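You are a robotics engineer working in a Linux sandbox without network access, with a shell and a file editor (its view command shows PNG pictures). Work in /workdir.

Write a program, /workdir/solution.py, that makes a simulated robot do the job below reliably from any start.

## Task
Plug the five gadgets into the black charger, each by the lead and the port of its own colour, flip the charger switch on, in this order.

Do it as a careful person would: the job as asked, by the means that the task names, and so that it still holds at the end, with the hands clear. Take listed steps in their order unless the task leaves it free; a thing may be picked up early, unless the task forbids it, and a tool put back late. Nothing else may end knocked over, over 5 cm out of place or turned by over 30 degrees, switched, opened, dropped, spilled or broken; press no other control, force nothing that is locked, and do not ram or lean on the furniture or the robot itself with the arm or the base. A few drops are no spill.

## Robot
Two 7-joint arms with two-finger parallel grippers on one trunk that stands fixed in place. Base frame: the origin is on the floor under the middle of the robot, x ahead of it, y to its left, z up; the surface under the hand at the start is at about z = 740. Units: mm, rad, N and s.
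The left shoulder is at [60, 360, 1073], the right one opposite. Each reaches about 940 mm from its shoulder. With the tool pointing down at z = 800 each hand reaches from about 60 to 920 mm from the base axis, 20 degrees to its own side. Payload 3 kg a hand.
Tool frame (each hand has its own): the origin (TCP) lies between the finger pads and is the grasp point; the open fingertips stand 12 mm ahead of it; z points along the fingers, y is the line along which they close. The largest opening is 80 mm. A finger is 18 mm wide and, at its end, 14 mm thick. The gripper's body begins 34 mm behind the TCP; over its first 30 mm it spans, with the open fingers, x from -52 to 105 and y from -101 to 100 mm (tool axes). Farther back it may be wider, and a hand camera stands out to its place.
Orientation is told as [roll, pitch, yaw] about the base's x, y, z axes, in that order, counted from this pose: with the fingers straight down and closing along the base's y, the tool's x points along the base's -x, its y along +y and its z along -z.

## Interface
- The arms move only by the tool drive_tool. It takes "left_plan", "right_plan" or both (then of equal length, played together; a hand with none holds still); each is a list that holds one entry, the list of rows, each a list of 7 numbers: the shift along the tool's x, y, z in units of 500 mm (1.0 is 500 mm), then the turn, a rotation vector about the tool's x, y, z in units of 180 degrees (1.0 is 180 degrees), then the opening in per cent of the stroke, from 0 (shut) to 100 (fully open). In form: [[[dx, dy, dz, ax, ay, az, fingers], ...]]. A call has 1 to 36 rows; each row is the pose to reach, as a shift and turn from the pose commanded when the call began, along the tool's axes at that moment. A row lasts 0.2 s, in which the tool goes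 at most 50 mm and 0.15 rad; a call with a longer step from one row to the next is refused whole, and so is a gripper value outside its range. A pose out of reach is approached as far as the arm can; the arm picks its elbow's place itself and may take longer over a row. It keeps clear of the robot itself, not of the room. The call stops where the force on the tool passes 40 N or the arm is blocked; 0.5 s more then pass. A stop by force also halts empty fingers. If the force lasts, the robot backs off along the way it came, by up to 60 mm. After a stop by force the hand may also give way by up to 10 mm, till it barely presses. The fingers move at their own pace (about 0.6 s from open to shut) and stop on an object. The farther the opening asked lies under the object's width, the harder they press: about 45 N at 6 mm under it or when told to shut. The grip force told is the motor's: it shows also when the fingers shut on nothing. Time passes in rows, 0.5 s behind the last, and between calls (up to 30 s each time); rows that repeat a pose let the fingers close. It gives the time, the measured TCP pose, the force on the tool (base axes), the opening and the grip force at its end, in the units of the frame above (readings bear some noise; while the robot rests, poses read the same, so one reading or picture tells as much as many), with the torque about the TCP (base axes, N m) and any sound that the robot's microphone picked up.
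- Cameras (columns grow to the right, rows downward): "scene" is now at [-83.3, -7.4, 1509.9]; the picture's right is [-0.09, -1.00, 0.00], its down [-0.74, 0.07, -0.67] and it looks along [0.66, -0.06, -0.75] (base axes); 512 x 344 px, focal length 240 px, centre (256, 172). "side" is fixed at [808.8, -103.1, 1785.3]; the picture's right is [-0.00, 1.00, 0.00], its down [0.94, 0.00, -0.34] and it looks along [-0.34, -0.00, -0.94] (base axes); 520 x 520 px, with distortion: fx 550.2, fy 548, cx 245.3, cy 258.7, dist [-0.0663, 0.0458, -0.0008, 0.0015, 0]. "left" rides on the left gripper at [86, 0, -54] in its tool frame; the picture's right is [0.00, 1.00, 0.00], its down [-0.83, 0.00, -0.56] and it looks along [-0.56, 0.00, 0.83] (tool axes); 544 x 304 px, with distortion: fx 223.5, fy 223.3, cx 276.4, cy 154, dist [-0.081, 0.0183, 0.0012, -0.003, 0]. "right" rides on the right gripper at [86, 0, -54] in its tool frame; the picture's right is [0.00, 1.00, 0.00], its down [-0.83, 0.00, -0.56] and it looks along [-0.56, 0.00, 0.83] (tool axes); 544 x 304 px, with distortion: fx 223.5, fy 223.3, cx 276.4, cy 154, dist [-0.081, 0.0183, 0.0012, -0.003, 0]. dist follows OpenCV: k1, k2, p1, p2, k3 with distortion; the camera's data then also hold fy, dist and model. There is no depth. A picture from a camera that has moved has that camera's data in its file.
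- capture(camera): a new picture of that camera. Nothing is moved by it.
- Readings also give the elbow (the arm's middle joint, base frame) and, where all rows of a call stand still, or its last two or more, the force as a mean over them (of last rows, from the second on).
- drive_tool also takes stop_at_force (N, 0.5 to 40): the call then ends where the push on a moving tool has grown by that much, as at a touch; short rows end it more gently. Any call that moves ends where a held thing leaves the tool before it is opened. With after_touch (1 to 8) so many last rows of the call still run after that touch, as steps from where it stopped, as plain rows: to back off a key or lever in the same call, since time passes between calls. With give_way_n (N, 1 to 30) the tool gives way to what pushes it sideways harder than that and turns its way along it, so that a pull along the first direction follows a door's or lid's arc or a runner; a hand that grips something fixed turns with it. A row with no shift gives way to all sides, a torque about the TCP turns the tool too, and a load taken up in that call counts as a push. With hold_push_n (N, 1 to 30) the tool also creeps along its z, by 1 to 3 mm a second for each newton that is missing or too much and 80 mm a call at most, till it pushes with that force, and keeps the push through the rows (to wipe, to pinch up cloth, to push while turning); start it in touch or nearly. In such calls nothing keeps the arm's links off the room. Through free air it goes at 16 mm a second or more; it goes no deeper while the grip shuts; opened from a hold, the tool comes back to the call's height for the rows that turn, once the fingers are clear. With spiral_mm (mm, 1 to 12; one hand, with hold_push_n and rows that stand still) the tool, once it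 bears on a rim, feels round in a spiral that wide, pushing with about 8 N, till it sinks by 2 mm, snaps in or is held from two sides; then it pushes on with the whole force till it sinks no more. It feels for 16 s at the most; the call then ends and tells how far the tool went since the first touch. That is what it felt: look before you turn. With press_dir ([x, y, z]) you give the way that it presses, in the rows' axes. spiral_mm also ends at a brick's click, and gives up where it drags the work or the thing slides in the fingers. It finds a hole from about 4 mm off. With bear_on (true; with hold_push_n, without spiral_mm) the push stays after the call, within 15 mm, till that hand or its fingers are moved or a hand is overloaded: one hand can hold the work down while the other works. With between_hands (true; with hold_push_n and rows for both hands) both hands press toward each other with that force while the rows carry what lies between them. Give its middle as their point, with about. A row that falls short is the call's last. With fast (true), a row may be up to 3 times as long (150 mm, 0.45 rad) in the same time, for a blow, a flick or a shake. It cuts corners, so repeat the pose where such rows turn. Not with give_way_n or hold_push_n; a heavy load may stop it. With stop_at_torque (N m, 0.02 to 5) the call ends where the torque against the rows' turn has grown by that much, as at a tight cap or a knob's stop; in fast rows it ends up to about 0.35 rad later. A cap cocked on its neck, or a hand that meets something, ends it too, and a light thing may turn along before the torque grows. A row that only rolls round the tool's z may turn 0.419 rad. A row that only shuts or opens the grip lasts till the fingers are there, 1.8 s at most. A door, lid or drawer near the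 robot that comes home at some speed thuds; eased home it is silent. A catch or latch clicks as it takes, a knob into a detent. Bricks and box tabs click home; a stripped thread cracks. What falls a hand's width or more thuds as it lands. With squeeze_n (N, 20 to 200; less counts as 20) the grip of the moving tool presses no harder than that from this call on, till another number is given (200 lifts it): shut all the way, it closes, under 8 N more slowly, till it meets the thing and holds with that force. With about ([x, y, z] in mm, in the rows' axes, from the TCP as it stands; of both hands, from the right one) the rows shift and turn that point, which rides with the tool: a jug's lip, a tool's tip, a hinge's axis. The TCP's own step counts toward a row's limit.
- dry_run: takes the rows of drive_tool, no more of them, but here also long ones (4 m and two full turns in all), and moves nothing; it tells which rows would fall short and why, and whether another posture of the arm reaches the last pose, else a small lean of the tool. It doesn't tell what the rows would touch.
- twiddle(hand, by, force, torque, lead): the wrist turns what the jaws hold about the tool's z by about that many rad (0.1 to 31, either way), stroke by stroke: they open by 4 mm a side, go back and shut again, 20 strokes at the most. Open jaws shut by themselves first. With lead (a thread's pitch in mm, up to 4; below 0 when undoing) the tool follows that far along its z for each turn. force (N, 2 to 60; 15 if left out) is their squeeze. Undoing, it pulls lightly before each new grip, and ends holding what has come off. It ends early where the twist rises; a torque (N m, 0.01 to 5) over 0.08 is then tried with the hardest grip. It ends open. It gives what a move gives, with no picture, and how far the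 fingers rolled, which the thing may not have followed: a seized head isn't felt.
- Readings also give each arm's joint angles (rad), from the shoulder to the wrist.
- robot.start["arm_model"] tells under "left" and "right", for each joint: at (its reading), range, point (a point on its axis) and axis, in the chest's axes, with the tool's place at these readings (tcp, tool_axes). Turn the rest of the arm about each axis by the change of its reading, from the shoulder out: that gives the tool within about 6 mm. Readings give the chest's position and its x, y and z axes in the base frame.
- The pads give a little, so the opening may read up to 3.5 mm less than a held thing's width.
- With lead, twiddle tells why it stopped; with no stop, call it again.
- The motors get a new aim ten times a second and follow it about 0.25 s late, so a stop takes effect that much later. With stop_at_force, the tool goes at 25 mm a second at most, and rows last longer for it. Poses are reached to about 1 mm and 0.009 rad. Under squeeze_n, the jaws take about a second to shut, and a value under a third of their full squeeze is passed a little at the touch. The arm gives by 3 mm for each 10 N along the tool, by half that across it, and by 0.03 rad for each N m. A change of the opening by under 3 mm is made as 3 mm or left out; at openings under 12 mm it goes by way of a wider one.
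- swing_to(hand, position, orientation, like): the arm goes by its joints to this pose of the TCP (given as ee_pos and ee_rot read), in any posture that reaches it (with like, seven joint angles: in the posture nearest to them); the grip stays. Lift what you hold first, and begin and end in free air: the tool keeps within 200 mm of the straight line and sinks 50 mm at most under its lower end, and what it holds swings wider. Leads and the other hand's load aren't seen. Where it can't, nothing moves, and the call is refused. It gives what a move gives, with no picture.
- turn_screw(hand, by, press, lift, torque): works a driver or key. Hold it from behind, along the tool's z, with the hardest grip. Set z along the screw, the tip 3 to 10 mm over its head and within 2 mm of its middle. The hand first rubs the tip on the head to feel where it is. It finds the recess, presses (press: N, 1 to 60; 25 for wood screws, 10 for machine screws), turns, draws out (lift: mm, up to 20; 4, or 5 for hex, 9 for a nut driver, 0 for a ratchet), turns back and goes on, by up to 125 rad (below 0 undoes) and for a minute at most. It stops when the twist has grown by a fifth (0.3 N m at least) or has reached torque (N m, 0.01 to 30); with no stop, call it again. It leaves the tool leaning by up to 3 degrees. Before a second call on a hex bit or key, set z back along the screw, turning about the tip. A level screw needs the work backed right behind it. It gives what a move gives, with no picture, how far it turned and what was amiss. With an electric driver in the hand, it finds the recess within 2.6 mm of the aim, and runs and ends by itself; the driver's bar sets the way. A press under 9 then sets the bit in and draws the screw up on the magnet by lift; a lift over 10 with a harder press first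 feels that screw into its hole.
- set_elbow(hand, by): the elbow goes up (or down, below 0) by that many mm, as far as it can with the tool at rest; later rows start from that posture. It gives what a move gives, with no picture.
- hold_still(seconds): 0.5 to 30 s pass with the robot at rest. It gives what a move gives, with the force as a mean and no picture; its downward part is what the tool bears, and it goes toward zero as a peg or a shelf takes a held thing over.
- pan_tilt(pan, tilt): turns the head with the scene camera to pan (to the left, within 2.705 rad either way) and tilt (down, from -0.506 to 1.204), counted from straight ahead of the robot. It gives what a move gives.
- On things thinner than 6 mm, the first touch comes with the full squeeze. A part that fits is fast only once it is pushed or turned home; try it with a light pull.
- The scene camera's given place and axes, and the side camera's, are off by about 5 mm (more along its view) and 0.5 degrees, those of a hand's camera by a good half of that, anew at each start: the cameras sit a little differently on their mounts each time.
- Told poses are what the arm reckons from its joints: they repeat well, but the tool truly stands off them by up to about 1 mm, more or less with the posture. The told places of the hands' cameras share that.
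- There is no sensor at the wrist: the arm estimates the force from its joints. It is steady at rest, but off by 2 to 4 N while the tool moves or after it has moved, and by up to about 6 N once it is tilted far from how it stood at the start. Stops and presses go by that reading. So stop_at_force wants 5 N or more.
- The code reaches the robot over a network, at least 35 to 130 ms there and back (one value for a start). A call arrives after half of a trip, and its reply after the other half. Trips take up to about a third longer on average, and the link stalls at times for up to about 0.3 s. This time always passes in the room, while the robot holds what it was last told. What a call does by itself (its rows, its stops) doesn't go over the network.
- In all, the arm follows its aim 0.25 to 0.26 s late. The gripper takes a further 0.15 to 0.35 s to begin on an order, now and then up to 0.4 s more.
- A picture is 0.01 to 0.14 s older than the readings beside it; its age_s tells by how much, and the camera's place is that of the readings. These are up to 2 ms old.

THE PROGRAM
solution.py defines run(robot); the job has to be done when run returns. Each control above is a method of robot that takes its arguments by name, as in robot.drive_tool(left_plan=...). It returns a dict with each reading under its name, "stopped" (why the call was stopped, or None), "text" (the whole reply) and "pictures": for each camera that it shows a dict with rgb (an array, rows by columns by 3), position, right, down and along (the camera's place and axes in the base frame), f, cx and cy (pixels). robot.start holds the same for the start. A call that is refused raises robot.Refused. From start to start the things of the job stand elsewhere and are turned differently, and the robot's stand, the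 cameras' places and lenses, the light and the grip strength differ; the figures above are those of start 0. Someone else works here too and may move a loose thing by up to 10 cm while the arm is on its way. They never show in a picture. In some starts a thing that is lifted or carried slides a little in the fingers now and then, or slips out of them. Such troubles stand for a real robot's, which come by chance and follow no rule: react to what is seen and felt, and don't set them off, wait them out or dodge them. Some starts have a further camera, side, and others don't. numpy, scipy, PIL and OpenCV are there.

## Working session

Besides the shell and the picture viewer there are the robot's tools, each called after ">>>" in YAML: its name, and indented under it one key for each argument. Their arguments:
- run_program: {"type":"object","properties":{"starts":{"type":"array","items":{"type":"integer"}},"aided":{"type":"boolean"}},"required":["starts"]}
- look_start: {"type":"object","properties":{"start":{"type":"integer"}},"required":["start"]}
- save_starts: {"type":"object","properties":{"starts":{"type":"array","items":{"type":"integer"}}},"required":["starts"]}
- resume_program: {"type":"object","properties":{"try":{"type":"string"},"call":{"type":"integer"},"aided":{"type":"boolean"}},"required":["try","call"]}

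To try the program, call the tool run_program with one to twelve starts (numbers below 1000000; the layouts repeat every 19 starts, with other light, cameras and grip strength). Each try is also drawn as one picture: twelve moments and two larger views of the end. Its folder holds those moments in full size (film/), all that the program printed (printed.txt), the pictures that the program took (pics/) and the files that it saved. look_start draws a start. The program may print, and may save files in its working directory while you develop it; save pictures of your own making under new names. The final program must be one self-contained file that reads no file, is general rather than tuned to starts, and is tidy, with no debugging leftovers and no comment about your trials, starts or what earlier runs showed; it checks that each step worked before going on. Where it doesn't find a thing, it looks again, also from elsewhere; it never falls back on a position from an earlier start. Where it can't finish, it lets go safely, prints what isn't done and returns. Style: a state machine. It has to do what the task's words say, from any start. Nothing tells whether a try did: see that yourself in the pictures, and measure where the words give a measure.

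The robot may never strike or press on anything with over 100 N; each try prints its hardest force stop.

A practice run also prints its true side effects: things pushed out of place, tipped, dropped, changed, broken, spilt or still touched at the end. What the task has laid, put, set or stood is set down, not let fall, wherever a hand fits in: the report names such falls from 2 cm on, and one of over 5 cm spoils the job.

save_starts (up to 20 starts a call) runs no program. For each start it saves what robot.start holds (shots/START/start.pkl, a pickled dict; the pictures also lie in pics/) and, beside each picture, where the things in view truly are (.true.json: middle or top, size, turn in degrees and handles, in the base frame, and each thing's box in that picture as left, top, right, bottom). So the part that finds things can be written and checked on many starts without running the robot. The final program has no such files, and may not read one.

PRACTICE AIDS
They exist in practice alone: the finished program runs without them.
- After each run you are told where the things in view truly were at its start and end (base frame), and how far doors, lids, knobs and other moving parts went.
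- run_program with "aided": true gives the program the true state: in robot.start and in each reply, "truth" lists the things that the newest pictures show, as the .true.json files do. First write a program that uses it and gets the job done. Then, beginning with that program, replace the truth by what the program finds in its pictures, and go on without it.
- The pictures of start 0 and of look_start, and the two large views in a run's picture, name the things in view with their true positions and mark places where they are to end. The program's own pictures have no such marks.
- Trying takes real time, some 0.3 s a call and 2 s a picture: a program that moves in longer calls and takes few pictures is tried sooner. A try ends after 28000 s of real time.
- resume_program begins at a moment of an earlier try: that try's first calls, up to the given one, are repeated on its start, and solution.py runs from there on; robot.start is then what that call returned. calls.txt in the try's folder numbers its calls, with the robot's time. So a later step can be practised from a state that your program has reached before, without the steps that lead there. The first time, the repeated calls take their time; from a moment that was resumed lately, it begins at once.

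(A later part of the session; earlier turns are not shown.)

```bash
cd /workdir && cat src/h_plan.py
```

```text
# --------------------------------------------------------------------------- planning

PLUG_OPENING, PUSH_OPENING = 24.0, 36.0
PUSH_LEAN, PUSH_HEIGHT = 40.0, 38.0
PUSH_TIP = 12 * np.sin(np.radians(PUSH_LEAN)) + 9 * np.cos(np.radians(PUSH_LEAN))
LAYING_RUN, CORD = 80.0, 4.0
PORT_SIGHTS = ((-70, 0, 130), (-50, 0, 66), (-60, 22, 95), (-60, -22, 95), (-95, 0, 80))


@dataclass(frozen=True)
class Grasp:
    """How the hand stands to a plug: its angles, and how far along the plug and above the
    table the fingertips are."""
    lean: float
    roll: float = 0.0
    turn: float = 0.0
    along: float = -5.0
    lift: float = 1.0

    @cached_property
    def tips(self):
        half = PLUG_OPENING / 2 + 14
        return box(-9, 9, -half, half, 12, 12) @ Pose(0, 0, 0, self.turn, self.lean,
                                                      self.roll).rotation.T

    def ground(self, near):
        """Points beside the plug, from this far off its middle out to the fingers' backs."""
        across = np.arange(near, PLUG_OPENING / 2 + 15, 1.5)
        return grid(self.along + np.arange(-10, 11, 2), np.r_[-across, across], [3]).reshape(-1, 3)

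    def pose(self, plug):
        u, v, _ = self.tips.mean(axis=0)
        return Pose.at(plug.to_base([self.along - u, -v, self.lift - self.tips[:, 2].min()]),
                       plug.yaw + self.turn, self.lean, self.roll)


FIRM_GRASPS = [Grasp(24), Grasp(28, along=-8), Grasp(17)]
ANY_GRASPS = [Grasp(lean, roll, turn, along) for roll in (0, 10, -10, 20, -20)
              for turn in (0, 180) for lean in (15, 0) for along in (-3, 4, -10)]
CORD_GRASPS = [Grasp(lean, 0, turn, 0, 0.3) for lean in (0, 15, 28) for turn in (0, 180)]


class Planner:
    """Finds moves that the arms can make without touching what they shouldn't."""

    def __init__(self, room, arms):
        self.room, self.arms = room, arms

    def nearer_first(self, point):
        return sorted(self.arms, key=lambda arm: -arm.side * point[1])

    def fits(self, arm, poses, opening, margin, **options):
        return (max(map(arm.strain, poses)) < 0.994
                and self.room.hand_clearance(arm, poses, opening, **options) >= margin)

    def fitting(self, arm, poses, opening, margin=12):
        return [pose for pose in poses if self.fits(arm, [pose], opening, margin)]

    def routes(self, arm, goal, opening):
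        """Free paths to a pose, the shortest first."""
        room, ends = self.room, [arm.aim, arm.wound(goal)]
        margin = min([11] + [room.hand_clearance(arm, [pose], opening) for pose in ends]) - 1
        front = room.charger.x if room.charger else np.inf
        paths = {}
        for height, back in itertools.product((0, 130, 200, 290), (-np.inf, 110, 170)):
            limit = front - back if back > 0 else np.inf
            paths[tuple(replace(pose.at_least(room.table + height), x=min(pose.x, limit))
                        for pose in ends)] = None
        for path in sorted(([ends[0], *middle, ends[1]] for middle in paths),
                           key=lambda path: len(between(path, 10, 90))):
            if (max(map(arm.stretch, path[1:])) < max(0.994, arm.stretch(arm.aim) + 0.001)
                    and room.hand_clearance(arm, path, opening) >= margin):
                yield path[1:]

    def drift(self, colour):
        """The v at which a push brings a gadget to the batten, and how far it can be steered."""
        gap, v, turn = self.room.stance(colour)
        return v + max(gap, 0) * np.tan(np.radians(turn / 2)), 0.15 * gap + 4 if gap > -8 else -1

    def slots(self):
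        """For each gadget the v at which it is to be backed: all in a row beside the charger, as
        near as can be to where a push brings them, with more room for those that are carried."""
        room, slots = self.room, {}
        for side in (1, -1):
            row = sorted((colour for colour in COLOURS if side * GADGETS[colour].side > 0),
                         key=HALF_LEAD.get)
            natural, play = np.transpose([self.drift(colour) for colour in row])
            halves = np.array([GADGETS[colour].width / 2 + 2 for colour in row])
            packed = CHARGER[2][3] + 2 * np.cumsum(halves) - halves
            spare = BATTEN[3] - 28 - packed[-1]
            weights = np.array([5.0 if room.is_backed(colour) else 1.0 for colour in row])
            weights[(play < 0) | (side * natural < packed - play)] = 0.05
            gaps, _ = nnls(np.tri(len(row)) * weights[:, None],
                           np.clip(side * natural - packed, 0, spare) * weights)
            gaps = np.append(gaps, spare - gaps.sum())
            for k, colour in enumerate(row):
                if abs(packed[k] + gaps[:k + 1].sum() - side * natural[k]) > max(play[k], 0):
                    margin = min(28, (gaps[k] + gaps[k + 1]) / 2)
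                    gaps[k:k + 2] += np.clip(0, margin - gaps[k], gaps[k + 1] - margin) * np.array([1, -1])
                slots[colour] = side * (packed[k] + gaps[:k + 1].sum())
        return slots

    def gadget_sights(self, arm, colour):
        frame = self.room.gadgets[colour]
        return self.fitting(arm, [
            Pose.at(Frame.at(frame.origin, yaw).to_base(point), yaw, lean)
            for yaw in (frame.yaw, 0) for point, lean in (
                ((-85, 0, 150), 0), ((-70, 0, 200), -5), ((-60, 0, 260), -15), ((-150, 0, 260), 0))], 80)

    def stages(self, colour, v):
        """Where a gadget may be set down: before its slot or, on the way, behind the batten."""
        room = self.room
        gaps = [8, 20] + [BATTEN[0] - BATTEN[1] - GADGETS[colour].depth - 5] * int(
            room.stance(colour)[0] < -8)
        frames = [room.slot(colour, v, gap) for gap in gaps]
        if abs(room.stance(colour)[1] - v) < 4 and abs(room.stance(colour)[2]) < 4:
            return frames[:1] if frames[0].distance(room.gadgets[colour]) > 8 else []
        return frames

    def push(self, arm, colour, v):
        """Poses in which the fingertips push a gadget's face toward its slot, as far as its
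        neighbours leave room for the hand, and about how far it then still has to go."""
        room, depth = self.room, GADGETS[colour].depth
        natural, play = self.drift(colour)
        if abs(v - natural) > play:
            return None
        backs = [frame.shifted(depth) for frame in (room.gadgets[colour], room.slot(colour, v))]
        backs = [Pose.at(back.origin, back.yaw) for back in backs]
        frames = [Frame.at(back.position, back.yaw).shifted(-depth)
                  for back in backs[:1] + between(backs, 4, 2)]
        if room.gadget_clearance(colour, frames, without=("batten",)) < -2:
            return None
        poses = [Pose.at(frame.to_base([-PUSH_TIP, 0, PUSH_HEIGHT]), frame.yaw, PUSH_LEAN)
                 for frame in [frames[0].shifted(-12)] + frames]
        poses.insert(0, poses[0].moved(40 * UP - 20 * heading(poses[0].yaw)))
        clear = list(itertools.takewhile(
            lambda pose: self.fits(arm, [pose], PUSH_OPENING, 2, without=(colour,)), poses))
        return (clear, 4 * (len(poses) - len(clear))) if len(clear) >= min(len(poses), 6) else None

    def carry(self, arm, colour, goal):
        """Poses in which a gadget is approached from above, gripped, carried and set down."""
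        gadget, start = GADGETS[colour], self.room.gadgets[colour]
        for hold_yaw, lean, flip in itertools.product(
                gadget.hold_yaws, (0, 12, -12, 24, -24, 28, 34, 40), (0, 180)):
            grip = arm.wound(Pose.at(start.to_base(gadget.hold), start.yaw + hold_yaw + flip, lean))
            turn = goal.yaw - start.yaw + gadget.hold_yaws[0] - hold_yaw
            end = Pose.at(goal.to_base(gadget.hold), grip.yaw + turn, lean)
            if all(self.fits(arm, [pose.moved(45 * UP), pose], 80, 2, without=without)
                   for pose, without in ((grip, ()), (end, (colour,)))):
                if path := self.carrying_path(arm, colour, grip, end, goal):
                    return [grip.moved(45 * UP), grip] + path
        return None

    def carrying_path(self, arm, colour, grip, end, goal):
        """A path with one corner on which the hand and the gadget in it stay clear: the lowest
        with ample room, or else with the most."""
        def clearance(*poses):
            return self.room.gadget_clearance(colour, [
                self.held(colour, pose, goal.yaw - end.yaw) for pose in between(poses, 8, 5)])

        corners = [end] + [
            replace(grip, x=grip.x + ahead * (end.x - grip.x), y=y + wide,
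                    yaw=grip.yaw + turned * (end.yaw - grip.yaw))
            for wide in (0, -20, 20) for ahead, y in ((0, end.y), (1, grip.y), (0.35, end.y))
            for turned in (1, 0.5, 0)]
        options = []
        for lift, corner in itertools.product((16, 56, 70), corners):
            path = [pose.moved(lift * UP) for pose in (grip, corner, end)]
            at_ends = min(clearance(path[0], path[0]), clearance(path[2], path[2]))
            if at_ends > -2 and clearance(path[2], end) > 0:
                room = clearance(*path)
                if room > min(4, at_ends) - 1 and self.fits(arm, path, 80, 3, without=(colour,)):
                    options.append((room, path + [end]))
                    if room > min(14, at_ends) - 1:
                        break
        return max(options, key=lambda option: option[0])[1] if options else None

    @staticmethod
    def held(colour, pose, turn):
        """The frame of a gadget in the hand, which it is turned from by this much."""
        yaw = pose.yaw + turn
        return Frame.at(pose.position - Frame(0, 0, 0, yaw).to_base(GADGETS[colour].hold), yaw)

    def can_take(self, arm, grasp, plug):
        pose = grasp.pose(plug)
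        return arm.stretch(pose) > 0.33 and self.fits(arm, [pose.moved(50 * UP), pose], PLUG_OPENING, 3)

    def can_insert(self, arm, grasp, port):
        seat = self.room.seat(port)
        home = grasp.pose(seat)
        return self.fits(arm, [grasp.pose(seat.shifted(-25)), home,
                               home.moved(-45 * home.rotation[:, 2])], PLUG_OPENING, 1.5)

    def takers(self, port):
        """The arms that can put a plug in a port."""
        return [arm for arm in self.arms if any(self.can_insert(arm, firm, port) for firm in FIRM_GRASPS)]

    def firm_grasp(self, arm, plug, port):
        """A grasp in which an arm can take a plug and put it in a port, or None."""
        seat = self.room.seat(port)
        for grasp in FIRM_GRASPS:
            turn = arm.wound(grasp.pose(plug)).yaw - arm.wound(grasp.pose(seat)).yaw
            if (abs(turn) < 150 and self.can_insert(arm, grasp, port)
                    and self.can_take(arm, grasp, plug)):
                return grasp
        return None

    def loose_grasps(self, arm, plug):
        """Grasps in which an arm can move a plug, with no other plug under its fingers; those
        with the least cord there first. The fingers shut above any cord."""
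        chart, options = self.room.chart, []
        for grasp in ANY_GRASPS:
            if chart.sample(chart.bulk, plug.to_base(grasp.ground(13))).mean() < 0.03:
                cords = chart.sample(chart.cords, plug.to_base(grasp.ground(10))).mean()
                turn = arm.wound(grasp.pose(plug)).yaw - arm.wound(grasp.pose(self.room.charger)).yaw
                options.append((200 * cords + abs(grasp.roll) + 0.2 * grasp.turn
                                + 0.5 * max(abs(turn) - 180, 0),
                                replace(grasp, lift=CORD + 0.3) if cords > 0.02 else grasp))
        return (grasp for _, grasp in sorted(options, key=lambda option: option[0])
                if self.can_take(arm, grasp, plug))

    def lies_free(self, plug):
        """Whether no lead lies across a plug or where the fingers have to go."""
        chart = self.room.chart

        def covered(points):
            return np.sum(chart.sample(chart.cords, plug.to_base(points)) > 0.5) > 2

        return not (covered(FIRM_GRASPS[0].ground(10.5)) or all(
            covered(grid(np.arange(-20, 27, 1.5), (10.5 * side, 12 * side), [3])) for side in (-1, 1)))

    def plug_sights(self, arm, plug):
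        yaws = sorted((plug.yaw, plug.yaw + 180, 0), key=lambda yaw: abs(
            arm.twist(Pose.at(plug.origin, yaw))) > 145)
        return self.fitting(arm, [
            Pose.at(plug.origin + ahead * heading(yaw) + height * UP, yaw, lean)
            for ahead, height, lean in ((45, 80, -5), (45, 130, -10), (10, 110, 10), (70, 250, -25))
            for yaw in yaws], PLUG_OPENING, 8)

    def within_lead(self, colour, frame):
        return all(frame.distance(anchor) < 2 * HALF_LEAD[colour] - 120
                   for anchor in self.room.anchors(colour))

    def resting_places(self, port, point, run):
        """Clear places for a plug with a run of its cord behind it, the best first. A hand can put
        the plug in its port from there even if its lead turns it somewhat."""
        room, options = self.room, []
        places = room.charger.to_base(
            grid(np.arange(-290, -79, 15), np.arange(-360, 331, 15), [0]).reshape(-1, 3))
        costs = (4000 * room.chart.clutter(port.colour, places)
                 + 0.25 * np.linalg.norm(places - room.frame(port).origin, axis=1))
        for yaw in (-55, -30, 0, 30, 55):
            ways = places - run * heading(yaw) - point
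            bends = np.abs(wrap(np.degrees(np.arctan2(ways[:, 1], ways[:, 0])) - yaw))
            options += [(cost, Frame.at(place, yaw)) for cost, place in zip(
                costs + 0.15 * np.linalg.norm(ways, axis=1) + 0.2 * bends, places)]
        takers = self.takers(port)
        for _, place in sorted(options, key=lambda option: option[0]):
            behind, turned = place.shifted(-run), [place.shifted(turn=turn) for turn in (-35, 35)]
            if (room.charger.to_local(behind.origin)[0] > TABLE_FRONT + 20
                    and self.within_lead(port.colour, place) and self.within_lead(port.colour, behind)
                    and any(all(taker.strain(FIRM_GRASPS[1].pose(frame)) < 0.97 for frame in turned)
                            and all(self.firm_grasp(taker, frame, port) for frame in turned)
                            for taker in takers)):
                yield place

    def resting_place(self, arm, grasp, plug, port):
        """Where the hand can lay a plug that it holds, or None."""
        return next((place for place in self.resting_places(port, plug.origin, LAYING_RUN)
                     if self.can_take(arm, grasp, place)
                     and self.can_take(arm, grasp, place.shifted(-LAYING_RUN))), None)

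    def loose_points(self, colour):
        """The points of a lead, except where it hangs from a port."""
        points = self.room.chart.trace(colour)
        for anchor in self.room.anchors(colour):
            u, v, _ = anchor.to_local(points).T
            points = points[(u < -110) | (np.abs(v) > 35)]
        return points

    def hiding_place(self, colour, turn):
        """Where a plug that doesn't show may be: by turns where its lead is nearest to the table's
        edge or the gadgets, and where it is thickest."""
        chart, points = self.room.chart, self.loose_points(colour)
        u, v, _ = chart.frame.to_local(points).T
        score = np.max([TABLE_FRONT - u, np.abs(v) - TABLE_HALF, u - 10], axis=0)
        if turn % 2 and not self.room.at_edge(points).any():
            score = chart.sample(cv2.blur(chart.leads[colour], (11, 11)), points)
        return points[np.argmax(score)] if len(points) else None

    def runs(self, colour, ends):
        """Points of a lead, and how far along it each is from the nearest of some ends."""
        points = self.loose_points(colour)[::2]
        if not len(points):
            return points, np.zeros(0)
        hops = np.linalg.norm(points[:, None] - points, axis=2)
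        starts = [np.argmin(np.linalg.norm(points - end, axis=1)) for end in ends]
        return points, dijkstra(hops + 2 * (hops - 12).clip(0), indices=starts, min_only=True)

    def cord_spots(self, colour, points, runs, best, play):
        """Where a cord can be pinched alone, within some play of the best run from its end: the
        frames along the cord with their runs, the best first."""
        chart, yaws, flaws = self.room.chart, range(-90, 90, 15), []
        for yaw in yaws:
            on, beside = (points[:, None] + Frame(0, 0, 0, yaw).to_base(offsets) * [1, 1, 0]
                          for offsets in (grid(np.arange(-9, 10, 3), [0], [0]).reshape(-1, 3),
                                          CORD_GRASPS[0].ground(8)))
            flaws.append(100 * (1 - chart.sample(chart.leads[colour], on).mean(axis=1))
                         + 900 * chart.sample(chart.cords + 2 * chart.bulk, beside).mean(axis=1))
        flaw, turn = np.min(flaws, axis=0), np.argmin(flaws, axis=0)
        room = chart.distance_to_others(colour, points)
        usable = ((np.abs(runs - best) < play) & (room > 12) & (flaw < 160)
                  & (chart.frame.to_local(points)[:, 0] > TABLE_FRONT + 18))
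        order = np.argsort(np.abs(runs - best) + 4 * (30 - room).clip(0) + flaw)
        return [(Frame(*points[k, :2], self.room.table, yaws[turn[k]]), runs[k])
                for k in order[usable[order]][::3]]

    def hoists(self, arm, spot, end, length, goal, way, tether=lambda pose: pose):
        """Grasps and paths by which a cord, pinched at a spot, is peeled off the table till a
        length of it hangs free, and is laid out again, pointing a way, with the pinch at a goal."""
        def arc(pose, foot):
            return [tether(pose.moved((1 - np.cos(angle)) * (foot - pose.position) * [1, 1, 0]
                                      + np.sin(angle) * (length + spare) * UP))
                    for angle, spare in zip(np.radians([25, 55, 90]), (-30, -15, 35))]

        def hangs_clear(start, stop):
            points = np.linspace((start.position + stop.position) / 2, stop.position, 12)
            return all(self.room.clearance(points * [1, 1, 0] + (self.room.table + z) * UP, 45) > 0
                       for z in (45, 120, 195))

        if not self.plug_sights(arm, spot):
            return
        for run, grasp in itertools.product((1.0, 0.85, 0.7), CORD_GRASPS):
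            first, last = (arm.wound(grasp.pose(frame)) for frame in (spot, goal))
            down = (arc(last, goal.origin + run * length * heading(way))[::-1]
                    + [tether(last.moved(15 * UP))])
            if (abs(first.yaw - last.yaw) < 170 and self.can_take(arm, grasp, spot)
                    and self.fits(arm, down, 80, 3)):
                for share in (0.9, 0.5, 0.1):
                    up = arc(first, spot.origin + share * (end - spot.origin))
                    if hangs_clear(up[-1], down[0]) and self.fits(arm, [first] + up + down, 0, 3):
                        yield grasp, spot, up + down
                        break

    def lane_hoists(self, arm, colour, plugs):
        """Ways to lift a whole lead by its bend and lay it in its lane. There are none if the bend
        stands on edge, for it would then hook round a finger."""
        half, lane = HALF_LEAD[colour] + 13, self.room.lane(colour)
        points, runs = self.runs(colour, plugs)
        bend = points[np.abs(runs - min(runs.max(initial=0), half)) < 50]
        if len(bend) < 10 or (np.linalg.eigvalsh(np.cov(bend[:, :2].T))[0] < 6.5 ** 2
                              and not self.room.at_edge(bend).any()):
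            return
        for spot, run in self.cord_spots(colour, points, runs, half, 130):
            across = lane.shifted(turn=-np.copysign(90, spot.to_local(points.mean(axis=0))[1]))
            yield from self.hoists(arm, spot, np.mean(plugs, axis=0), half + abs(half - run) + 15,
                                   across, lane.yaw)

    def end_hoists(self, arm, port, end, turn):
        """Ways to lift a plug by its cord and lay it in the open, by turns from farther along the
        cord. If it hangs over the table's edge, all that doesn't show of the cord hangs with it."""
        room, colour, length = self.room, port.colour, 2 * HALF_LEAD[port.colour] - 40
        places = list(itertools.islice(self.resting_places(port, end, 100), 0, 40, 8))
        spots = self.cord_spots(colour, *self.runs(colour, [end]), 70 + 45 * (turn % 3), 200)
        anchors = room.anchors(colour)
        for (spot, run), place in itertools.product(spots[::2], places):
            if anchors and room.at_edge(end):
                run = max(run, length - spot.distance(anchors[0]))
            along = place.shifted(PLUG_HALF - run - 30, turn=180 * (spot.to_local(end)[0] < 0))
            if room.charger.to_local(along.origin)[0] > TABLE_FRONT + 15:
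                yield from self.hoists(arm, spot, end, run + 30, along, place.yaw,
                                       partial(self.tethered, anchors, length - run))

    @staticmethod
    def tethered(anchors, length, pose):
        """A pose, drawn in as far as a cord of some length from the anchors requires."""
        for anchor in anchors:
            rise = min(pose.z - anchor.z, 0.85 * length)
            out = (pose.position - anchor.origin) * [1, 1, 0]
            out *= min(1, np.sqrt(length ** 2 - rise ** 2) / np.linalg.norm(out))
            pose = pose.moved(anchor.origin + out + rise * UP - pose.position)
        return pose

    def switch_presses(self):
        """Arms and poses in which the shut fingers touch only the switch's far end, the best first."""
        point, options = self.room.charger.to_base(SWITCH + [10, 0, 2]), []
        for arm, yaw, lean in itertools.product(self.arms, (0, -15, -30, -45, -60, -75, -90, 90),
                                                (-24, -12, 12, 18, 24, 32, 40)):
            pose = Pose(0, 0, 0, yaw, lean)
            tips = box(-9, 9, -14, 14, 12, 12) @ pose.rotation.T
            tips = tips[tips[:, 2] < tips[:, 2].min() + 1]
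            pose = pose.moved(point - tips[tips[:, 0] < tips[:, 0].min() + 1].mean(axis=0))
            path = [pose.moved(30 * UP), pose.moved(-5 * UP)]
            room = self.room.hand_clearance(arm, path, 0, fingers=False)
            if arm.strain(pose) < 0.98 and room > 0:
                options.append((0.1 * abs(lean) + 20 * arm.strain(pose) - min(room, 15), arm, pose))
        return [option[1:] for option in sorted(options, key=lambda option: option[0])]
```

```bash
cd /workdir && cat src/g_room.py
```

```text
# --------------------------------------------------------------------------- the room

@dataclass(frozen=True)
class Port:
    colour: str
    on_charger: bool

    def __str__(self):
        return f"the {self.colour} " + ("port of the charger" if self.on_charger else "gadget")


# The two ports of each lead; the one on the left is plugged in first.
PORTS = [Port(colour, on_charger) for colour, gadget in GADGETS.items()
         for on_charger in (gadget.side < 0, gadget.side > 0)]


def seat_in(frame):
    """The frame of a plug that is home in the port with this frame."""
    return Frame.at(frame.to_base([-PLUG_HALF, 0, PORT_HEIGHT - PLUG_AXIS]), frame.yaw)


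class Chart:
    """A map of the leads on the table, as they were last seen from above."""
    CELL = 1.5

    def __init__(self, charger):
        self.frame = charger
        self.local = grid(np.arange(TABLE_FRONT + 9, 0, self.CELL),
                          np.arange(8 - TABLE_HALF, TABLE_HALF - 8, self.CELL), [3])[:, :, 0]
        self.points = charger.to_base(self.local)
        self.leads = {colour: np.zeros(self.points.shape[:2], np.float32) for colour in COLOURS}
        self.update([], [])

    def update(self, views, screens):
        """Take each place from the view that shows it most steeply, and not at its very side."""
        least = np.full(self.points.shape[:2], 1.4)
        for view, screen in zip(views, screens):
            sight = view.origin - self.points
            slant = np.linalg.norm(sight[..., :2], axis=2) / sight[..., 2]
            shown = view.sample(~screen, self.points) > 0.9
            inner = cv2.erode(view.camera.inside.astype(np.uint8), np.ones((1, 31)), borderValue=0)
            best = shown & (view.sample(inner, self.points) > 0.9) & (slant < least)
            least[best] = slant[best]
            for colour, layer in view.cords(self.points, shown).items():
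                self.leads[colour][best] = layer[best]
        self.cords = np.max(list(self.leads.values()), axis=0)
        self.bulk = self.thick(self.cords)

    @staticmethod
    def thick(layer):
        """What is left of a layer without its single cords."""
        return cv2.morphologyEx(layer, cv2.MORPH_OPEN,
                                cv2.getStructuringElement(cv2.MORPH_ELLIPSE, (7, 7)))

    def sample(self, layer, points):
        cells = ((self.frame.to_local(points) - self.local[0, 0])[..., :2] / self.CELL).round()
        cells = cells.astype(int)
        return layer[tuple(np.moveaxis(cells.clip(0, np.subtract(layer.shape, 1)), -1, 0))]

    def others(self, colour):
        return self.cords - self.leads[colour]

    def trace(self, colour):
        """The points of a lead, without stray patches of its colour."""
        shown = cv2.blur(self.leads[colour], (2, 2)) > 0.45
        _, parts = cv2.connectedComponents(cv2.dilate(shown.astype(np.uint8), np.ones((17, 17))))
        sizes = np.bincount(parts[shown], minlength=parts.max() + 1)
        return self.points[shown & (sizes[parts] > max(40, 0.2 * sizes.max()))]

    def buried(self, colour):
        """How much of the other leads lies in gaps of a lead, and so on top of it."""
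        own = self.leads[colour]
        gaps = np.max([np.minimum(np.roll(own, (i, j), (0, 1)), np.roll(own, (-i, -j), (0, 1)))
                       for i in range(8) for j in range(-7, 8)], axis=0)
        return float(np.sum((gaps > 0.5) & (self.others(colour) > 0.5)))

    def distance_to_others(self, colour, points):
        others = cv2.blur(self.others(colour), (3, 3)) > 0.5
        distances = cv2.distanceTransform((~others).astype(np.uint8), cv2.DIST_L2, 3)
        return self.sample(distances, points) * self.CELL

    def clutter(self, colour, points):
        """How much of the leads lies around points; the given colour counts less."""
        layer = cv2.GaussianBlur(self.cords - 0.75 * self.leads[colour], (0, 0), 21 / self.CELL)
        return self.sample(layer, points)


class Room:
    """What is known of the things on the table, and the space that they take."""

    def __init__(self):
        self.table = 740.0
        self.charger = None
        self.gadgets = {}
        self.backed = {}
        self.sockets = {}
        self.queue = list(FIRST_LEADS)
        self.plugged = set()
        self.chart = None

    def things(self):
        """For each thing its frame and its boxes, the plugs in it included."""
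        things = {colour: (frame, GADGETS[colour].boxes) for colour, frame in self.gadgets.items()}
        if self.charger:
            things.update(charger=(self.charger, CHARGER), batten=(self.charger, (BATTEN,)))
        for port in self.plugged:
            name, v = ("charger", self.sockets[port.colour]) if port.on_charger else (port.colour, 0)
            frame, boxes = things[name]
            things[name] = frame, boxes + (tuple(np.add(SEATED_PLUG, (0, 0, v, v, 0, 0))),)
        return things

    def frame(self, port):
        if port.on_charger:
            return self.charger.shifted(dv=self.sockets[port.colour])
        return self.gadgets[port.colour]

    def seat(self, port):
        return seat_in(self.frame(port))

    def slot(self, colour, v, gap=0.0):
        """The frame of a gadget that stands with its back to the batten."""
        return self.charger.shifted(BATTEN[0] - GADGETS[colour].depth - gap, v)

    def stance(self, colour):
        """A gadget's gap to the batten, the v of its back, and its turn."""
        frame = self.gadgets[colour]
        u, v, _ = self.charger.to_local(frame.to_base([GADGETS[colour].depth, 0, 0]))
        return BATTEN[0] - u, v, wrap(frame.yaw - self.charger.yaw)

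    def has_plug(self, colour):
        return Port(colour, False) in self.plugged

    def is_backed(self, colour):
        """Whether a gadget still stands where it was felt to meet the batten."""
        frame, felt = self.gadgets[colour], self.backed.get(colour)
        return felt is not None and frame.distance(felt) < 7 and abs(wrap(frame.yaw - felt.yaw)) < 6

    def clearance(self, points, radii=0.0, without=()):
        """How far balls stay from the nearest thing; below zero if they are in it."""
        radii = np.broadcast_to(radii, len(points))
        low = points[:, 2] - radii < self.table + 250
        points, radii, least = points[low], radii[low], 30.0
        for name, (frame, boxes) in self.things().items():
            if name in without:
                continue
            local, limits = frame.to_local(points), np.reshape(boxes, (-1, 3, 2))
            near = (np.maximum(limits[..., 0].min(axis=0) - local, local - limits[..., 1].max(axis=0))
                    .max(axis=1) - radii < least)
            if near.any():
                out = np.maximum(limits[:, None, :, 0] - local[near],
                                 local[near] - limits[:, None, :, 1])
                distance = np.linalg.norm(out.clip(0), axis=2) + out.max(axis=2).clip(None, 0)
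                least = min(least, float((distance - radii[near]).min()))
        return least

    def hand_clearance(self, arm, poses, opening, without=(), fingers=True):
        path = poses[:1] + between(poses, 20, 10)
        points, radii = map(np.concatenate, zip(*[arm.balls(pose, opening, fingers)
                                                  for pose in path]))
        lowest = min(np.min(hand_points(0)[1] @ pose.rotation[2]) + pose.z for pose in path)
        return min(self.clearance(points, radii, without), lowest - self.table - 8)

    def gadget_clearance(self, colour, frames, without=()):
        points = np.vstack([frame.to_base(GADGETS[colour].points) for frame in frames])
        return self.clearance(points, without=(colour, *without))

    def screen(self, view, point=None, without=()):
        """Mask of what the fingers and the things cover; with a point, only of those things
        that may stand in front of it."""
        solids = []
        for name, (frame, boxes) in self.things().items():
            for limits in boxes[name in without:]:
                if point is not None and name not in without:
                    ends = frame.to_local([view.origin, point])[:, :2]
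                    if ((ends < limits[0:4:2]).all(axis=0) | (ends > limits[1:4:2]).all(axis=0)).any():
                        continue
                if limits[1] > 0 or point is None:
                    solids.append(frame.to_base(box(*limits)))
        return view.cover(solids, grow=1) | ~view.clear

    def fit_gadget(self, views, colour, frame, reaches=(10, 5, 2, 1)):
        """Fit a gadget from a guess. Keeps the fit, and returns the share that is confirmed."""
        self.gadgets[colour] = frame
        middle = frame.to_base([GADGETS[colour].depth / 2, 0, 0])
        screens = [self.screen(view, middle, (colour,)) for view in views]
        self.gadgets[colour], confirmed = fit_outline(views, frame, [GADGETS[colour].base], colour,
                                                      screens, reaches)
        return confirmed

    def in_sight(self, views, colour):
        """Whether any of the views has a good part of a gadget's place in sight, from near by."""
        frame = self.gadgets[colour]
        face = frame.to_base(grid([0], np.linspace(-30, 30, 7), np.linspace(5, 40, 5))[0])
        return any(abs(view.origin[1] - frame.y) < 280
                   and view.sample(~self.screen(view, frame.origin, (colour,)), face).mean() > 0.8
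                   for view in views)

    def still_there(self, views, colour):
        """Whether a gadget stands where it was. If it has only shifted, its frame follows."""
        known = self.gadgets[colour]
        confirmed = self.fit_gadget(views, colour, known, (8, 4, 2))
        fit = self.gadgets[colour]
        if confirmed < 0.5 or (fit.distance(known) < 6 and abs(wrap(fit.yaw - known.yaw)) < 5):
            self.gadgets[colour] = known
        return confirmed >= 0.5

    def find_gadgets(self, views):
        """Find the gadgets that aren't where they were. Returns those that aren't found; they keep
        their last places."""
        known = dict(self.gadgets)
        lost = [colour for colour in COLOURS if not (colour in known and self.still_there(views, colour))]
        places = grid(np.arange(350, 1080, 6), np.arange(-700, 700, 6), [self.table])[:, :, 0]
        peaks = {}
        for colour in lost:
            votes, looks = 0, 1
            for view, height in itertools.product(views, (12, 40)):
                paint = cv2.morphologyEx(view.paint[colour], cv2.MORPH_OPEN, np.ones((4, 4)))
                votes = votes + view.sample(paint * view.clear, places + height * UP)
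                looks = looks + view.sample(view.clear, places + height * UP)
            votes, peaks[colour] = cv2.blur(votes / looks, (9, 9)), []
            for _ in range(3):
                middle = places.reshape(-1, 3)[np.argmax(votes)]
                votes[np.linalg.norm(places - middle, axis=2) < 100] = 0
                peaks[colour].append(Frame.at(middle, 0).shifted(-GADGETS[colour].depth / 2))
            self.gadgets[colour] = peaks[colour][0]
        lost = [colour for colour in lost if self.search_gadget(views, colour, peaks[colour]) < 0.35]
        self.gadgets.update({colour: known[colour] for colour in lost if colour in known})
        return lost

    def search_gadget(self, views, colour, places):
        """Fit a gadget from guesses around its likely places, and keep the best."""
        half, fits = GADGETS[colour].depth / 2, []
        for rough, (du, dv) in itertools.product(places, ((0, 0), (18, 0), (-18, 0), (0, 18), (0, -18))):
            for turn in (-28, 0, 28):
                self.fit_gadget(views, colour, rough.shifted(half + du, dv, turn).shifted(-half),
                                (14, 8, 4))
                fits.append((self.fit_gadget(views, colour, self.gadgets[colour], (3, 1.5)),
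                             self.gadgets[colour]))
            confirmed, self.gadgets[colour] = max(fits, key=lambda fit: fit[0])
            if confirmed > 0.55:
                break
        return confirmed

    def read_rings(self, view):
        """Learn the v of the charger's port of each colour. True if all the rings show clearly."""
        angles = np.linspace(0, 2 * np.pi, 12, endpoint=False)
        ring = np.column_stack([0 * angles, 9 * np.cos(angles), 9 * np.sin(angles) + PORT_HEIGHT])
        points = self.charger.to_base(ring + np.outer(SOCKETS, [0, 1, 0])[:, None])
        shares = np.array([view.sample(view.paint[colour], points).mean(axis=1) for colour in COLOURS])
        colours, order = linear_sum_assignment(shares, maximize=True)
        if np.sum(shares[colours, order] > 0.3) >= 4:
            self.sockets = dict(zip(COLOURS, SOCKETS[order]))
        return bool(self.sockets)

    def plugs_in(self, view, colour, centre, radius):
        """The plugs that lie on the table near a point, as (score, frame), unless the chart has a
        lead of another colour there."""
        body, others = grid(np.arange(-10, 11, 2), (-3, 0, 3), [3]), self.chart.others(colour)
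        return [(score, frame) for score, frame
                in find_plugs(view, colour, self.screen(view), centre, radius)
                if score > 0.55 and self.chart.sample(others, frame.to_base(body)).mean() < 0.6]

    def chart_leads(self, views, afresh=False):
        if afresh:
            self.chart = Chart(self.charger)
        self.chart.update(views, [self.screen(view) for view in views])

    def loose_plugs(self, views, colour):
        """The frames of as many plugs on the table as are still to go in, if they show."""
        middle = self.charger.to_base([TABLE_FRONT / 2, 0, 0])
        plugs = distinct([plug for view in views
                          for plug in self.plugs_in(view, colour, middle, TABLE_HALF)])
        return [frame for _, frame in plugs[:2 - len(self.anchors(colour))]]

    def at_edge(self, points):
        u, v, _ = self.charger.to_local(points).T
        return (u < TABLE_FRONT + 15) | (np.abs(v) > TABLE_HALF - 15)

    def lane(self, colour):
        """The frame of the bend of a lead in its lane, or in the next one that is free."""
        side = GADGETS[colour].side
        row = [other for other in self.queue[::-1] + [colour] if GADGETS[other].side == side]
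        return self.charger.shifted(*LANES[side][row.index(colour)])

    def enqueue(self, colour):
        """Give a lead its turn before the others of its side, which wait farther out."""
        if colour not in self.queue:
            self.queue.insert(len(FIRST_LEADS), colour)

    def in_lane(self, colour, play):
        u, v, _ = self.lane(colour).to_local(self.chart.trace(colour)).T
        return len(u) > 0 and np.mean((np.abs(v) < play) & (u < HALF_LEAD[colour] + 110)) > 0.85

    def lane_clutter(self, colour):
        """How much of the other leads lies in a lead's lane."""
        points = self.lane(colour).to_base(grid(np.arange(-20, HALF_LEAD[colour] + 40, 2),
                                                np.arange(-40, 41, 2), [0]))
        return self.chart.sample(self.chart.others(colour), points).mean()

    def anchors(self, colour):
        """The frames of the ports in which a lead is plugged."""
        return [self.frame(port) for port in self.plugged if port.colour == colour]

    def plug_share(self, view, port):
        """How much of the place of a port's plug has its colour, or None if the place is hidden."""
        points = self.seat(port).to_base(grid(np.arange(-20, -1, 2), (-2.5, 0, 2.5), [PLUG_AXIS]))
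        shown = view.sample(view.clear & ~view.foreign(port.colour), points) > 0.9
        return view.sample(view.paint[port.colour], points)[shown].mean() if shown.mean() > 0.4 else None

    def lamp_lit(self, view):
        """Whether the charger's lamp stands out from the black around it."""
        steps = np.arange(-9, 9.1, 0.5)
        light = view.sample(view.rgb[..., 1] * view.clear,
                            self.charger.to_base(LAMP + grid(steps, steps, [0])[:, :, 0]))
        return np.percentile(light, 98) > 1.6 * np.median(light) + 30
```

```bash
cd /workdir && cat src/a_head.py && sed -n 1,200p src/c_shapes.py | head -150; python tl.py c 022_start1038 448 464 | cut -c1-260
```

```text
"""Plug five gadgets into a charger, each by the lead of its colour, then switch it on.

The program is a state machine (class Job):

    survey      find the charger and the gadgets
    arrange     back each gadget against the batten, which takes the push of its plug (push, carry)
    identify    read the colours of the charger's ports
    sort        part the leads, so that none comes to lie under one that is plugged in (shelve)
    choose      put in the next plug (pick, insert), after laying it free if need be (lay, tow)
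    inspect     if a plug was heard to pop out, find it and put it back (reseat)
    switch      press the switch and see that the lamp is lit (confirm)
    recover     after any trouble, let go and survey anew

Everything is located with the hand cameras, by fitting models of the things to colour
maps. Plugs are held from behind, with the hand leaning so that it clears the tall gadgets.

Units are mm, N and degrees. Each thing has a frame on the table: for a gadget or the
charger it lies under the port, with u pointing into the port, v to the left and z up; for
a plug it lies under the middle of the body, with u pointing along the pin.
"""
import itertools
from collections import Counter
from dataclasses import astuple, dataclass, replace
from functools import cached_property, lru_cache, partial

import cv2
import numpy as np
from scipy.optimize import least_squares, linear_sum_assignment, nnls
from scipy.sparse.csgraph import dijkstra
from scipy.spatial.transform import Rotation

HANDS = ("left", "right")
COLOURS = ("red", "pink", "yellow", "green", "blue")
UP = np.array([0.0, 0.0, 1.0])



# --------------------------------------------------------------------------- shapes

PORT_HEIGHT = 27.8
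RING = (6.1, 12.0)                   # inner and outer radius of a port's ring
PAD = (9.5, -5.5, 9.4, 8.75)         # a pad's front, rear, depth and half width

SOCKETS = np.arange(-2, 3) * 38.0    # v of the charger's ports
SWITCH, LAMP = np.array([43.4, -70.3, 60.0]), np.array([42.0, -40.0, 55.0])
CHARGER = ((0, 76, -101, 101, 0, 55), (28, 58, -81, -60, 55, 63), (41, 64, -128, 128, 0, 8))
BATTEN = (87, 106, -468, 468, 0, 42)  # in the charger's frame
TABLE_FRONT, TABLE_HALF = -342.0, 650.0

PLUG_HALF, PLUG_AXIS, PIN = 14.0, 6.0, 9.0
PLUG_BODY = rounded(-PLUG_HALF, PLUG_HALF, -6, 6, 0, 12, 2.0)
SEATED_PLUG = (-42, 0, -6, 6, 15, PORT_HEIGHT + 6)  # in its port's frame
PLUG_TAIL = np.vstack([box(-14, -14, -3.5, 3.5, 2.5, 9.5), box(-25, -25, -2.5, 2.5, 3.5, 8.5)])


@dataclass(frozen=True)
class Gadget:
    """A gadget: its coloured base, the boxes (u, v and z limits) of what stands on it, how
    it is held from above, and its side of the charger."""
    depth: float
    width: float
    height: float
    upper: tuple
    hold: tuple                      # the point between the pads
    hold_width: float
    hold_yaws: tuple                 # 0: the pads take its sides, 90: its front and back
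    side: int

    @cached_property
    def base(self):
        return rounded(*self.boxes[0], 6.3)

    @cached_property
    def boxes(self):
        return ((0, self.depth, -self.width / 2, self.width / 2, 0, self.height),) + self.upper

    @cached_property
    def points(self):
        return np.vstack([surface(limits) for limits in self.boxes])


GADGETS = {
    "blue": Gadget(88, 83, 50, ((40, 86, -40, 40, 50, 144), (10, 34, 4, 28, 50, 150),
                                (-6, 26, 12, 20, 150, 212), (12, 34, -30, -8, 50, 57)),
                   (63, -14, 128), 46, (90,), 1),
    "pink": Gadget(77, 72, 49, ((23, 63, -19, 19, 49, 168), (7, 42, -20, 20, 128, 170)),
                   (38, 0, 149), 40, (0,), 1),
    "yellow": Gadget(70.5, 84, 128, ((-4, 0, -34, 34, 50, 66),), (35.3, 0, 111), 70.5, (90,), -1),
    "green": Gadget(75, 70, 49, ((8, 68, -27, 27, 49, 150), (-18, 68, -17, 17, 148, 169)),
                    (37, 0, 160), 34, (0,), -1),
    "red": Gadget(78, 78, 45, ((33, 47, -7, 7, 45, 100), (33, 47, -49, 49, 122, 174),
                               (33, 47, -42, 42, 106, 190), (33, 47, -26, 26, 99, 197)),
                  (40, 0, 183), 12, (90, 55, 125, 40, 140), -1),
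}


# How far the bend of a lead that lies doubled is from its plugs.
HALF_LEAD = {"pink": 211, "blue": 260, "yellow": 234, "red": 294, "green": 245}

# The lanes in which the leads wait for their turn, by the side of their gadgets: the u and v of
# the bend in the charger's frame, and the way the plugs point. They are filled from the outside
# and emptied from the inside, so that no lead ever has to be drawn from under another.
LANES = {-1: ((-295, 555, 4), (-300, 452, 8), (-305, 345, 13)),
         1: ((-295, -295, 48), (-300, -58, 25))}

# The leads that wait on the right, where the cords of all the others will come to lie.
FIRST_LEADS = ("pink", "blue")


def finger_solids(opening):
    solids = []
    for side in (-1, 1):
        def slab(half, near, far, z):
            return box(-half, half, side * (opening / 2 + near), side * (opening / 2 + far), z, z)
        solids += [np.vstack([slab(9, 0, 14, 10), slab(9, 0, 15, -6)]),
                   np.vstack([slab(9, 7, 17, -5), slab(11, 17, 28, -34)])]
    return solids
448 cap
450 l 7 [589.5, 500.0, 1080.1] [ 0.  -0.1  0. ] F [-0.8, 0.0, -0.3] w 79.4 
453 l 10 [664.3, 560.5, 819.7] [-0.3  5.  37.8] F [-0.7, -0.2, -0.7] w 24.5 
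454 cap
457 l 10 [622.2, 526.7, 809.2] [-10.  -15.1  37.7] F [0.3, 1.7, 0.2] w 24.5 
458 l 3 [621.6, 527.1, 773.0] [-10.  -15.2  37.7] F [0.1, 0.7, 0.5] w 24.5 
459 l 14 [621.7, 526.5, 770.3] [ -9.9 -15.1  37.7] F [0.9, 0.5, 0.5] w 24.5 stopped in row 7 (left hand): the force on the tool changed by as much as w
460 l 3 [606.7, 525.5, 813.5] [-10.  -15.1  37.7] F [0.4, 0.9, 0.0] w 24.5 
462 l 22 [550.3, 495.2, 818.1] [  -2.9   -1.1 -104.5] F [-0.2, -2.0, -0.4] w 24.5 
463 l 11 [525.3, 482.4, 820.5] [-1.00e-01  4.70e+00 -1.65e+02] F [-0.3, 0.2, -0.3] w 24.5 
464 cap
```

```bash
cd /workdir && cat tl.py vw.py top.py t44.py t48.py; ls; ls runs 2>/dev/null | tail -5
```

```text
import sys,glob,pickle,numpy as np
def find(r): return sorted(glob.glob(f'runs/*{r}'))[-1]
def tl(r,a=0,b=99999):
    L=pickle.load(open(find(r)+'/log.pkl','rb')); 
    print(' | '.join(f"{s['n']} {s['note'].replace(' port of the charger','C').replace(' gadget','G').replace('the ','').replace(', 740','').replace(', ',',')}" for s in L['extra'] if a<=s['n']<=b and s['note'].strip() not in('arrange','choose'))[:int(sys.argv[4]) if len(sys.argv)>4 else 2500], 'wall',round(L['extra'][-1]['wall']))
def calls(r,a,b):
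    L=pickle.load(open(find(r)+'/log.pkl','rb'))
    for n,name,kw,o in L['calls']:
        if a<=n<=b:
            if name=='drive_tool':
                h='left' if 'left_plan' in kw else 'right'; rows=kw[h+'_plan'][0]
                print(n,h[0],len(rows),o[h+'_ee_pos'],np.degrees(o[h+'_ee_rot']).round(1),'F',o[h+'_contact_force'],'w',o[h+'_grip_width'],(o['stopped'] or '')[:75])
            elif name=='dry_run' and 'fall short' in o['text']: print(n,o['text'][:200])
            elif name=='capture': print(n,'cap')
if __name__=='__main__':
    if sys.argv[1]=='c': calls(sys.argv[2],int(sys.argv[3]),int(sys.argv[4]))
    else: tl(sys.argv[1],*map(int,sys.argv[2:4]))
# vw.py run n-list|a-b [cols] [scale] : logged views, upright
from dev import *
from tl import find
import sys
def sel(spec):
    r=[tuple(map(int,p.split('-'))) for p in spec.split(',')]
    return lambda i,x: any(p[0]<=x['n']<=p[-1] for p in r)
def state_room(L,n):
    s=[s for s in L['extra'] if s['n']<=n and 'gadgets' in s][-1]; R=Room()
    R.charger=s['charger'] and Frame(*s['charger']); R.gadgets={c:Frame(*f) for c,f in s['gadgets'].items()}; R.plugged={Port(*p) for p in s['plugged']}; R.sockets=s.get('sockets') or dict(pink=76,yellow=38,blue=0,red=-38,green=-76)
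    return R
def lab(v,im=None):
    im=(bgr(v) if im is None else im)[::-1,::-1].copy(); cv2.putText(im,f'{v.n} {v.note[:44]}',(3,im.shape[0]-8),0,0.5,(0,255,255),1); return im
if __name__=='__main__':
    L=loadlog(find(sys.argv[1]),only=sel(sys.argv[2]))
    mont([lab(v) for v in L['V']],'v/a.png',int(sys.argv[3]) if len(sys.argv)>3 else 3,float(sys.argv[4]) if len(sys.argv)>4 else 0.8); print(len(L['V']))
# top.py run ranges [cols]: rectified top views of the overview looks, with what was done next
from vw import *
def ortho(views,C,s=2.4,u=(-380,60),v=(-520,660),z=4):
    pts=C.to_base(grid(np.arange(u[1],u[0],-s),np.arange(v[1],v[0],-s),[z])[:,:,0]); im=np.zeros(pts.shape); best=np.full(pts.shape[:2],1e9)
    for w in views:
        d=np.linalg.norm((pts-w.origin)[...,:2],axis=2)+1e4*(w.sample(w.clear,pts)<0.9); m=d<best; best[m]=d[m]; im[m]=w.sample(w.rgb,pts)[m]
    im=im*170/np.median(im)
    return im.clip(0,255).astype(np.uint8)[...,::-1].copy()
def short(n):
    w=n.split(); return 'sh.'+w[1] if w[0]=='shelve' else w[0][:3]+'.'+w[2][0]+('C' if 'charger' in n else 'G')+(w[-1][0].upper() if w[0]=='pick' else '') if w[0] in('pick','lay','insert','tow') else '!' if w[0]=='!!' else w[0][:4]
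if __name__=='__main__':
    f=sel(sys.argv[2]); L=loadlog(find(sys.argv[1]),only=lambda i,x:f(i,x) and x['note'].startswith(('choose','sort'))); ims=[]
    S=L['extra']; st=[s['n'] for s in S if s['note'].startswith(('choose','sort'))]; G={}
    for v in L['V']: G.setdefault(max(n for n in st if n<v.n),[]).append(v)
    for n,vs in G.items():
        im=ortho(vs,state_room(L,n).charger); nx=min([k for k in st if k>n]+[1e9])
        cv2.putText(im,str(n)+' '+' '.join(short(s['note']) for s in S if n<s['n']<=nx and not s['note'].startswith(('choose','sort'))),(3,im.shape[0]-6),0,0.45,(0,0,255),1); ims.append(im)
    mont(ims,'v/a.png',int(sys.argv[3]) if len(sys.argv)>3 else 4,1.0); print(len(ims))
from top import *
class A(Arm):
    def __init__(s,side): s.side=side; s.shoulder=SHOULDER*[1,side,1]; s.hand='LR'[side<0]
def load(r,a,b):
    L=loadlog(find(r),only=lambda i,x:a<=x['n']<=b and x['note'].startswith(('choose','sort'))); R=state_room(L,b); R.chart_leads(L['V'],True)
    return L,R,Planner(R,[A(1),A(-1)])
if __name__=='__main__':
    L,R,P=load('020_start229',585,591)
    port=Port('yellow',False); pl=R.loose_plugs(L['V'],'yellow'); end=pl[0].origin; print(pl)
    places=list(itertools.islice(P.resting_places(port,end,100),0,40,8)); print([np.round([*R.charger.to_local(p.origin)[:2],p.yaw]) for p in places])
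    pts,runs=P.runs('yellow',[end]); print(len(pts),np.percentile(runs,[0,25,50,75,100]))
    spots=P.cord_spots('yellow',pts,runs,70,200); print([(np.round([*R.charger.to_local(s.origin)[:2],s.yaw]).tolist(),round(r)) for s,r in spots[::4]][:12])
    for s,r in spots[::4][:6]: print([P.can_take(a,g,s) for a in P.arms for g in CORD_GRASPS])
# t48.py run:a-b ... : top view and chart
from t44 import *
COL=dict(red=(0,0,255),pink=(220,120,255),yellow=(0,220,255),green=(0,200,0),blue=(255,80,0))
def chartim(R):
    im=np.zeros(R.chart.cords.shape+(3,))
    for c in COLOURS: im=np.maximum(im,R.chart.leads[c][...,None]*np.array(COL[c]))
    return cv2.resize(im[::-1,::-1].astype(np.uint8),None,fx=.75,fy=.75,interpolation=cv2.INTER_AREA)
if __name__=='__main__':
  ims=[]
  for a in sys.argv[1:]:
    r,s=a.split(':'); a,b=map(int,s.split('-'))
    L,R,P=load(r,a,b)
    o=ortho(L['V'],R.charger,2,(-333,0),(-642,642)); c=chartim(R); ims+=[o,cv2.resize(c,o.shape[1::-1])]
    pass
    u,v,_=R.lane('blue').to_local(R.chart.trace('blue')).T; print(r,s,len(u),np.percentile(v,[2,15,50,85,98]),np.percentile(u,[2,50,85,98]))
  mont(ims,'v/a.png',2,1.0)
build.sh
cam.py
col.py
core.py
d1.py
d2.py
d3.py
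dev.py
e1.py
e2.py
e3.py
e4.py
e5.py
e6.py
ed.py
hook.py
ins.py
lib0.py
m1.py
m2.py
mk.sh
mont.py
p1.py
p2.py
p3.py
p4.py
pics
pk.py
rooms.pkl
rooms19.pkl
runs
shots
show.py
solution.py
src
src_v14
src_v15
src_v16
src_v17
src_v18
src_v20
src_v21
src_v22
start0
t1.py
t10.py
t11.py
t12.py
t13.py
t14.py
t15.py
t16.py
t17.py
t18.py
t19.py
t2.py
t20.py
t21.py
t22.py
t23.py
t24.py
t25.py
t26.py
t27.py
t28.py
t29.py
t3.py
t30.py
t31.py
t32.py
t33.py
t34.py
t35.py
t36.py
t37.py
t38.py
t39.py
t4.py
t40.py
t41.py
t42.py
t43.py
t44.py
t45.py
t46.py
t47.py
t48.py
t49.py
t5.py
t50.py
t51.py
t52.py
t53.py
t54.py
t55.py
t56.py
t57.py
t58.py
t59.py
t6.py
t60.py
t61.py
t7.py
t8.py
t9.py
tl.py
top.py
v
vw.py
x5.pkl
022_start1039
022_start1040
022_start1042
022_start1043
022_start1044
```

```bash
cd /workdir && python tl.py 022_start1038 400 600; python tl.py c 022_start1038 540 560 | cut -c1-200; python vw.py 022_start1038 440-470,535-560 3 0.9
```

```text
402 lay blueC [576,-11,-73] [15,10,0,-3,1] | 408 pick blueC [585,116,0] left | 420 insert blueC [24,0,0,-5,1] | 448 pick redC [629,533,38] left | 460 !! The fingers didn't get red plug alone. | 460 tow redC [628,529,38] | 483 pick redC [562,84,-32] left | 495 insert redC [24,0,0,-5,1] | 522 !! A red plug is hard to get at. | 522 tow redG [631,464,52] | 545 !! A red plug is hard to get at. | 545 tow redG [632,464,56] | 559 !! The left hand was stopped on its way. | 559 recover  | 562 survey  | 599 pick redG [578,-198,-59] right wall 2118
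541 l 14 [564.0, 415.2, 1028.1] [ 0.1 27.5  0.2] F [-1.0, -0.9, -0.3] w 79.7 
542 cap
544 l 10 [562.0, 106.0, 1029.8] [-0.2 26.9  0.2] F [-0.5, -1.1, -0.3] w 79.7 
545 cap
547 l 21 [565.8, 363.3, 820.0] [ 1.000e-01  5.200e+00 -1.201e+02] F [-1.1, -0.5, 0.0] w 24.2 
548 cap
551 l 22 [549.4, 339.5, 804.6] [ 0.   0.6 37.6] F [-1.0, -0.5, -0.2] w 24.2 
552 l 5 [548.0, 336.2, 802.5] [-0.1  0.1 60. ] F [-1.0, -0.7, 0.8] w 24.2 
553 l 3 [546.5, 336.0, 766.8] [-0.1  0.1 60.1] F [0.7, -0.8, 1.0] w 24.2 
554 l 14 [546.8, 336.5, 753.0] [-0.1  0.1 60. ] F [0.8, 0.3, 0.8] w 24.2 stopped in row 13 (left hand): the force on the tool changed by as much as 
555 l 1 [546.8, 336.5, 753.0] [-0.1  0.1 60. ] F [0.6, 0.3, 0.5] w 24.2 
556 l 6 [546.8, 336.5, 753.0] [-0.1  0.1 60. ] F [1.1, 0.1, 0.3] w 2.6 
557 l 22 [562.1, 107.8, 970.5] [ 0.3  0.1 13.4] F [-0.9, 1.5, -5.6] w 2.6 
558 l 20 [574.6, -238.4, 965.1] [  0.4   0.7 -54.7] F [1.4, 11.3, -11.0] w 2.6 
559 l 20 [471.7, -141.0, 827.6] [ -0.1  -0.8 -55. ] F [1.2, -1.0, 0.9] w 2.6 stopped in row 17 (left hand): the force on the tool changed by as much as 
560 l 19 [472.0, -141.1, 827.6] [ -0.1  -0.7 -55. ] F [1.0, -0.7, 1.0] w 2.6 stopped in row 3 (left hand): the force on the tool changed by as much as w
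8
```

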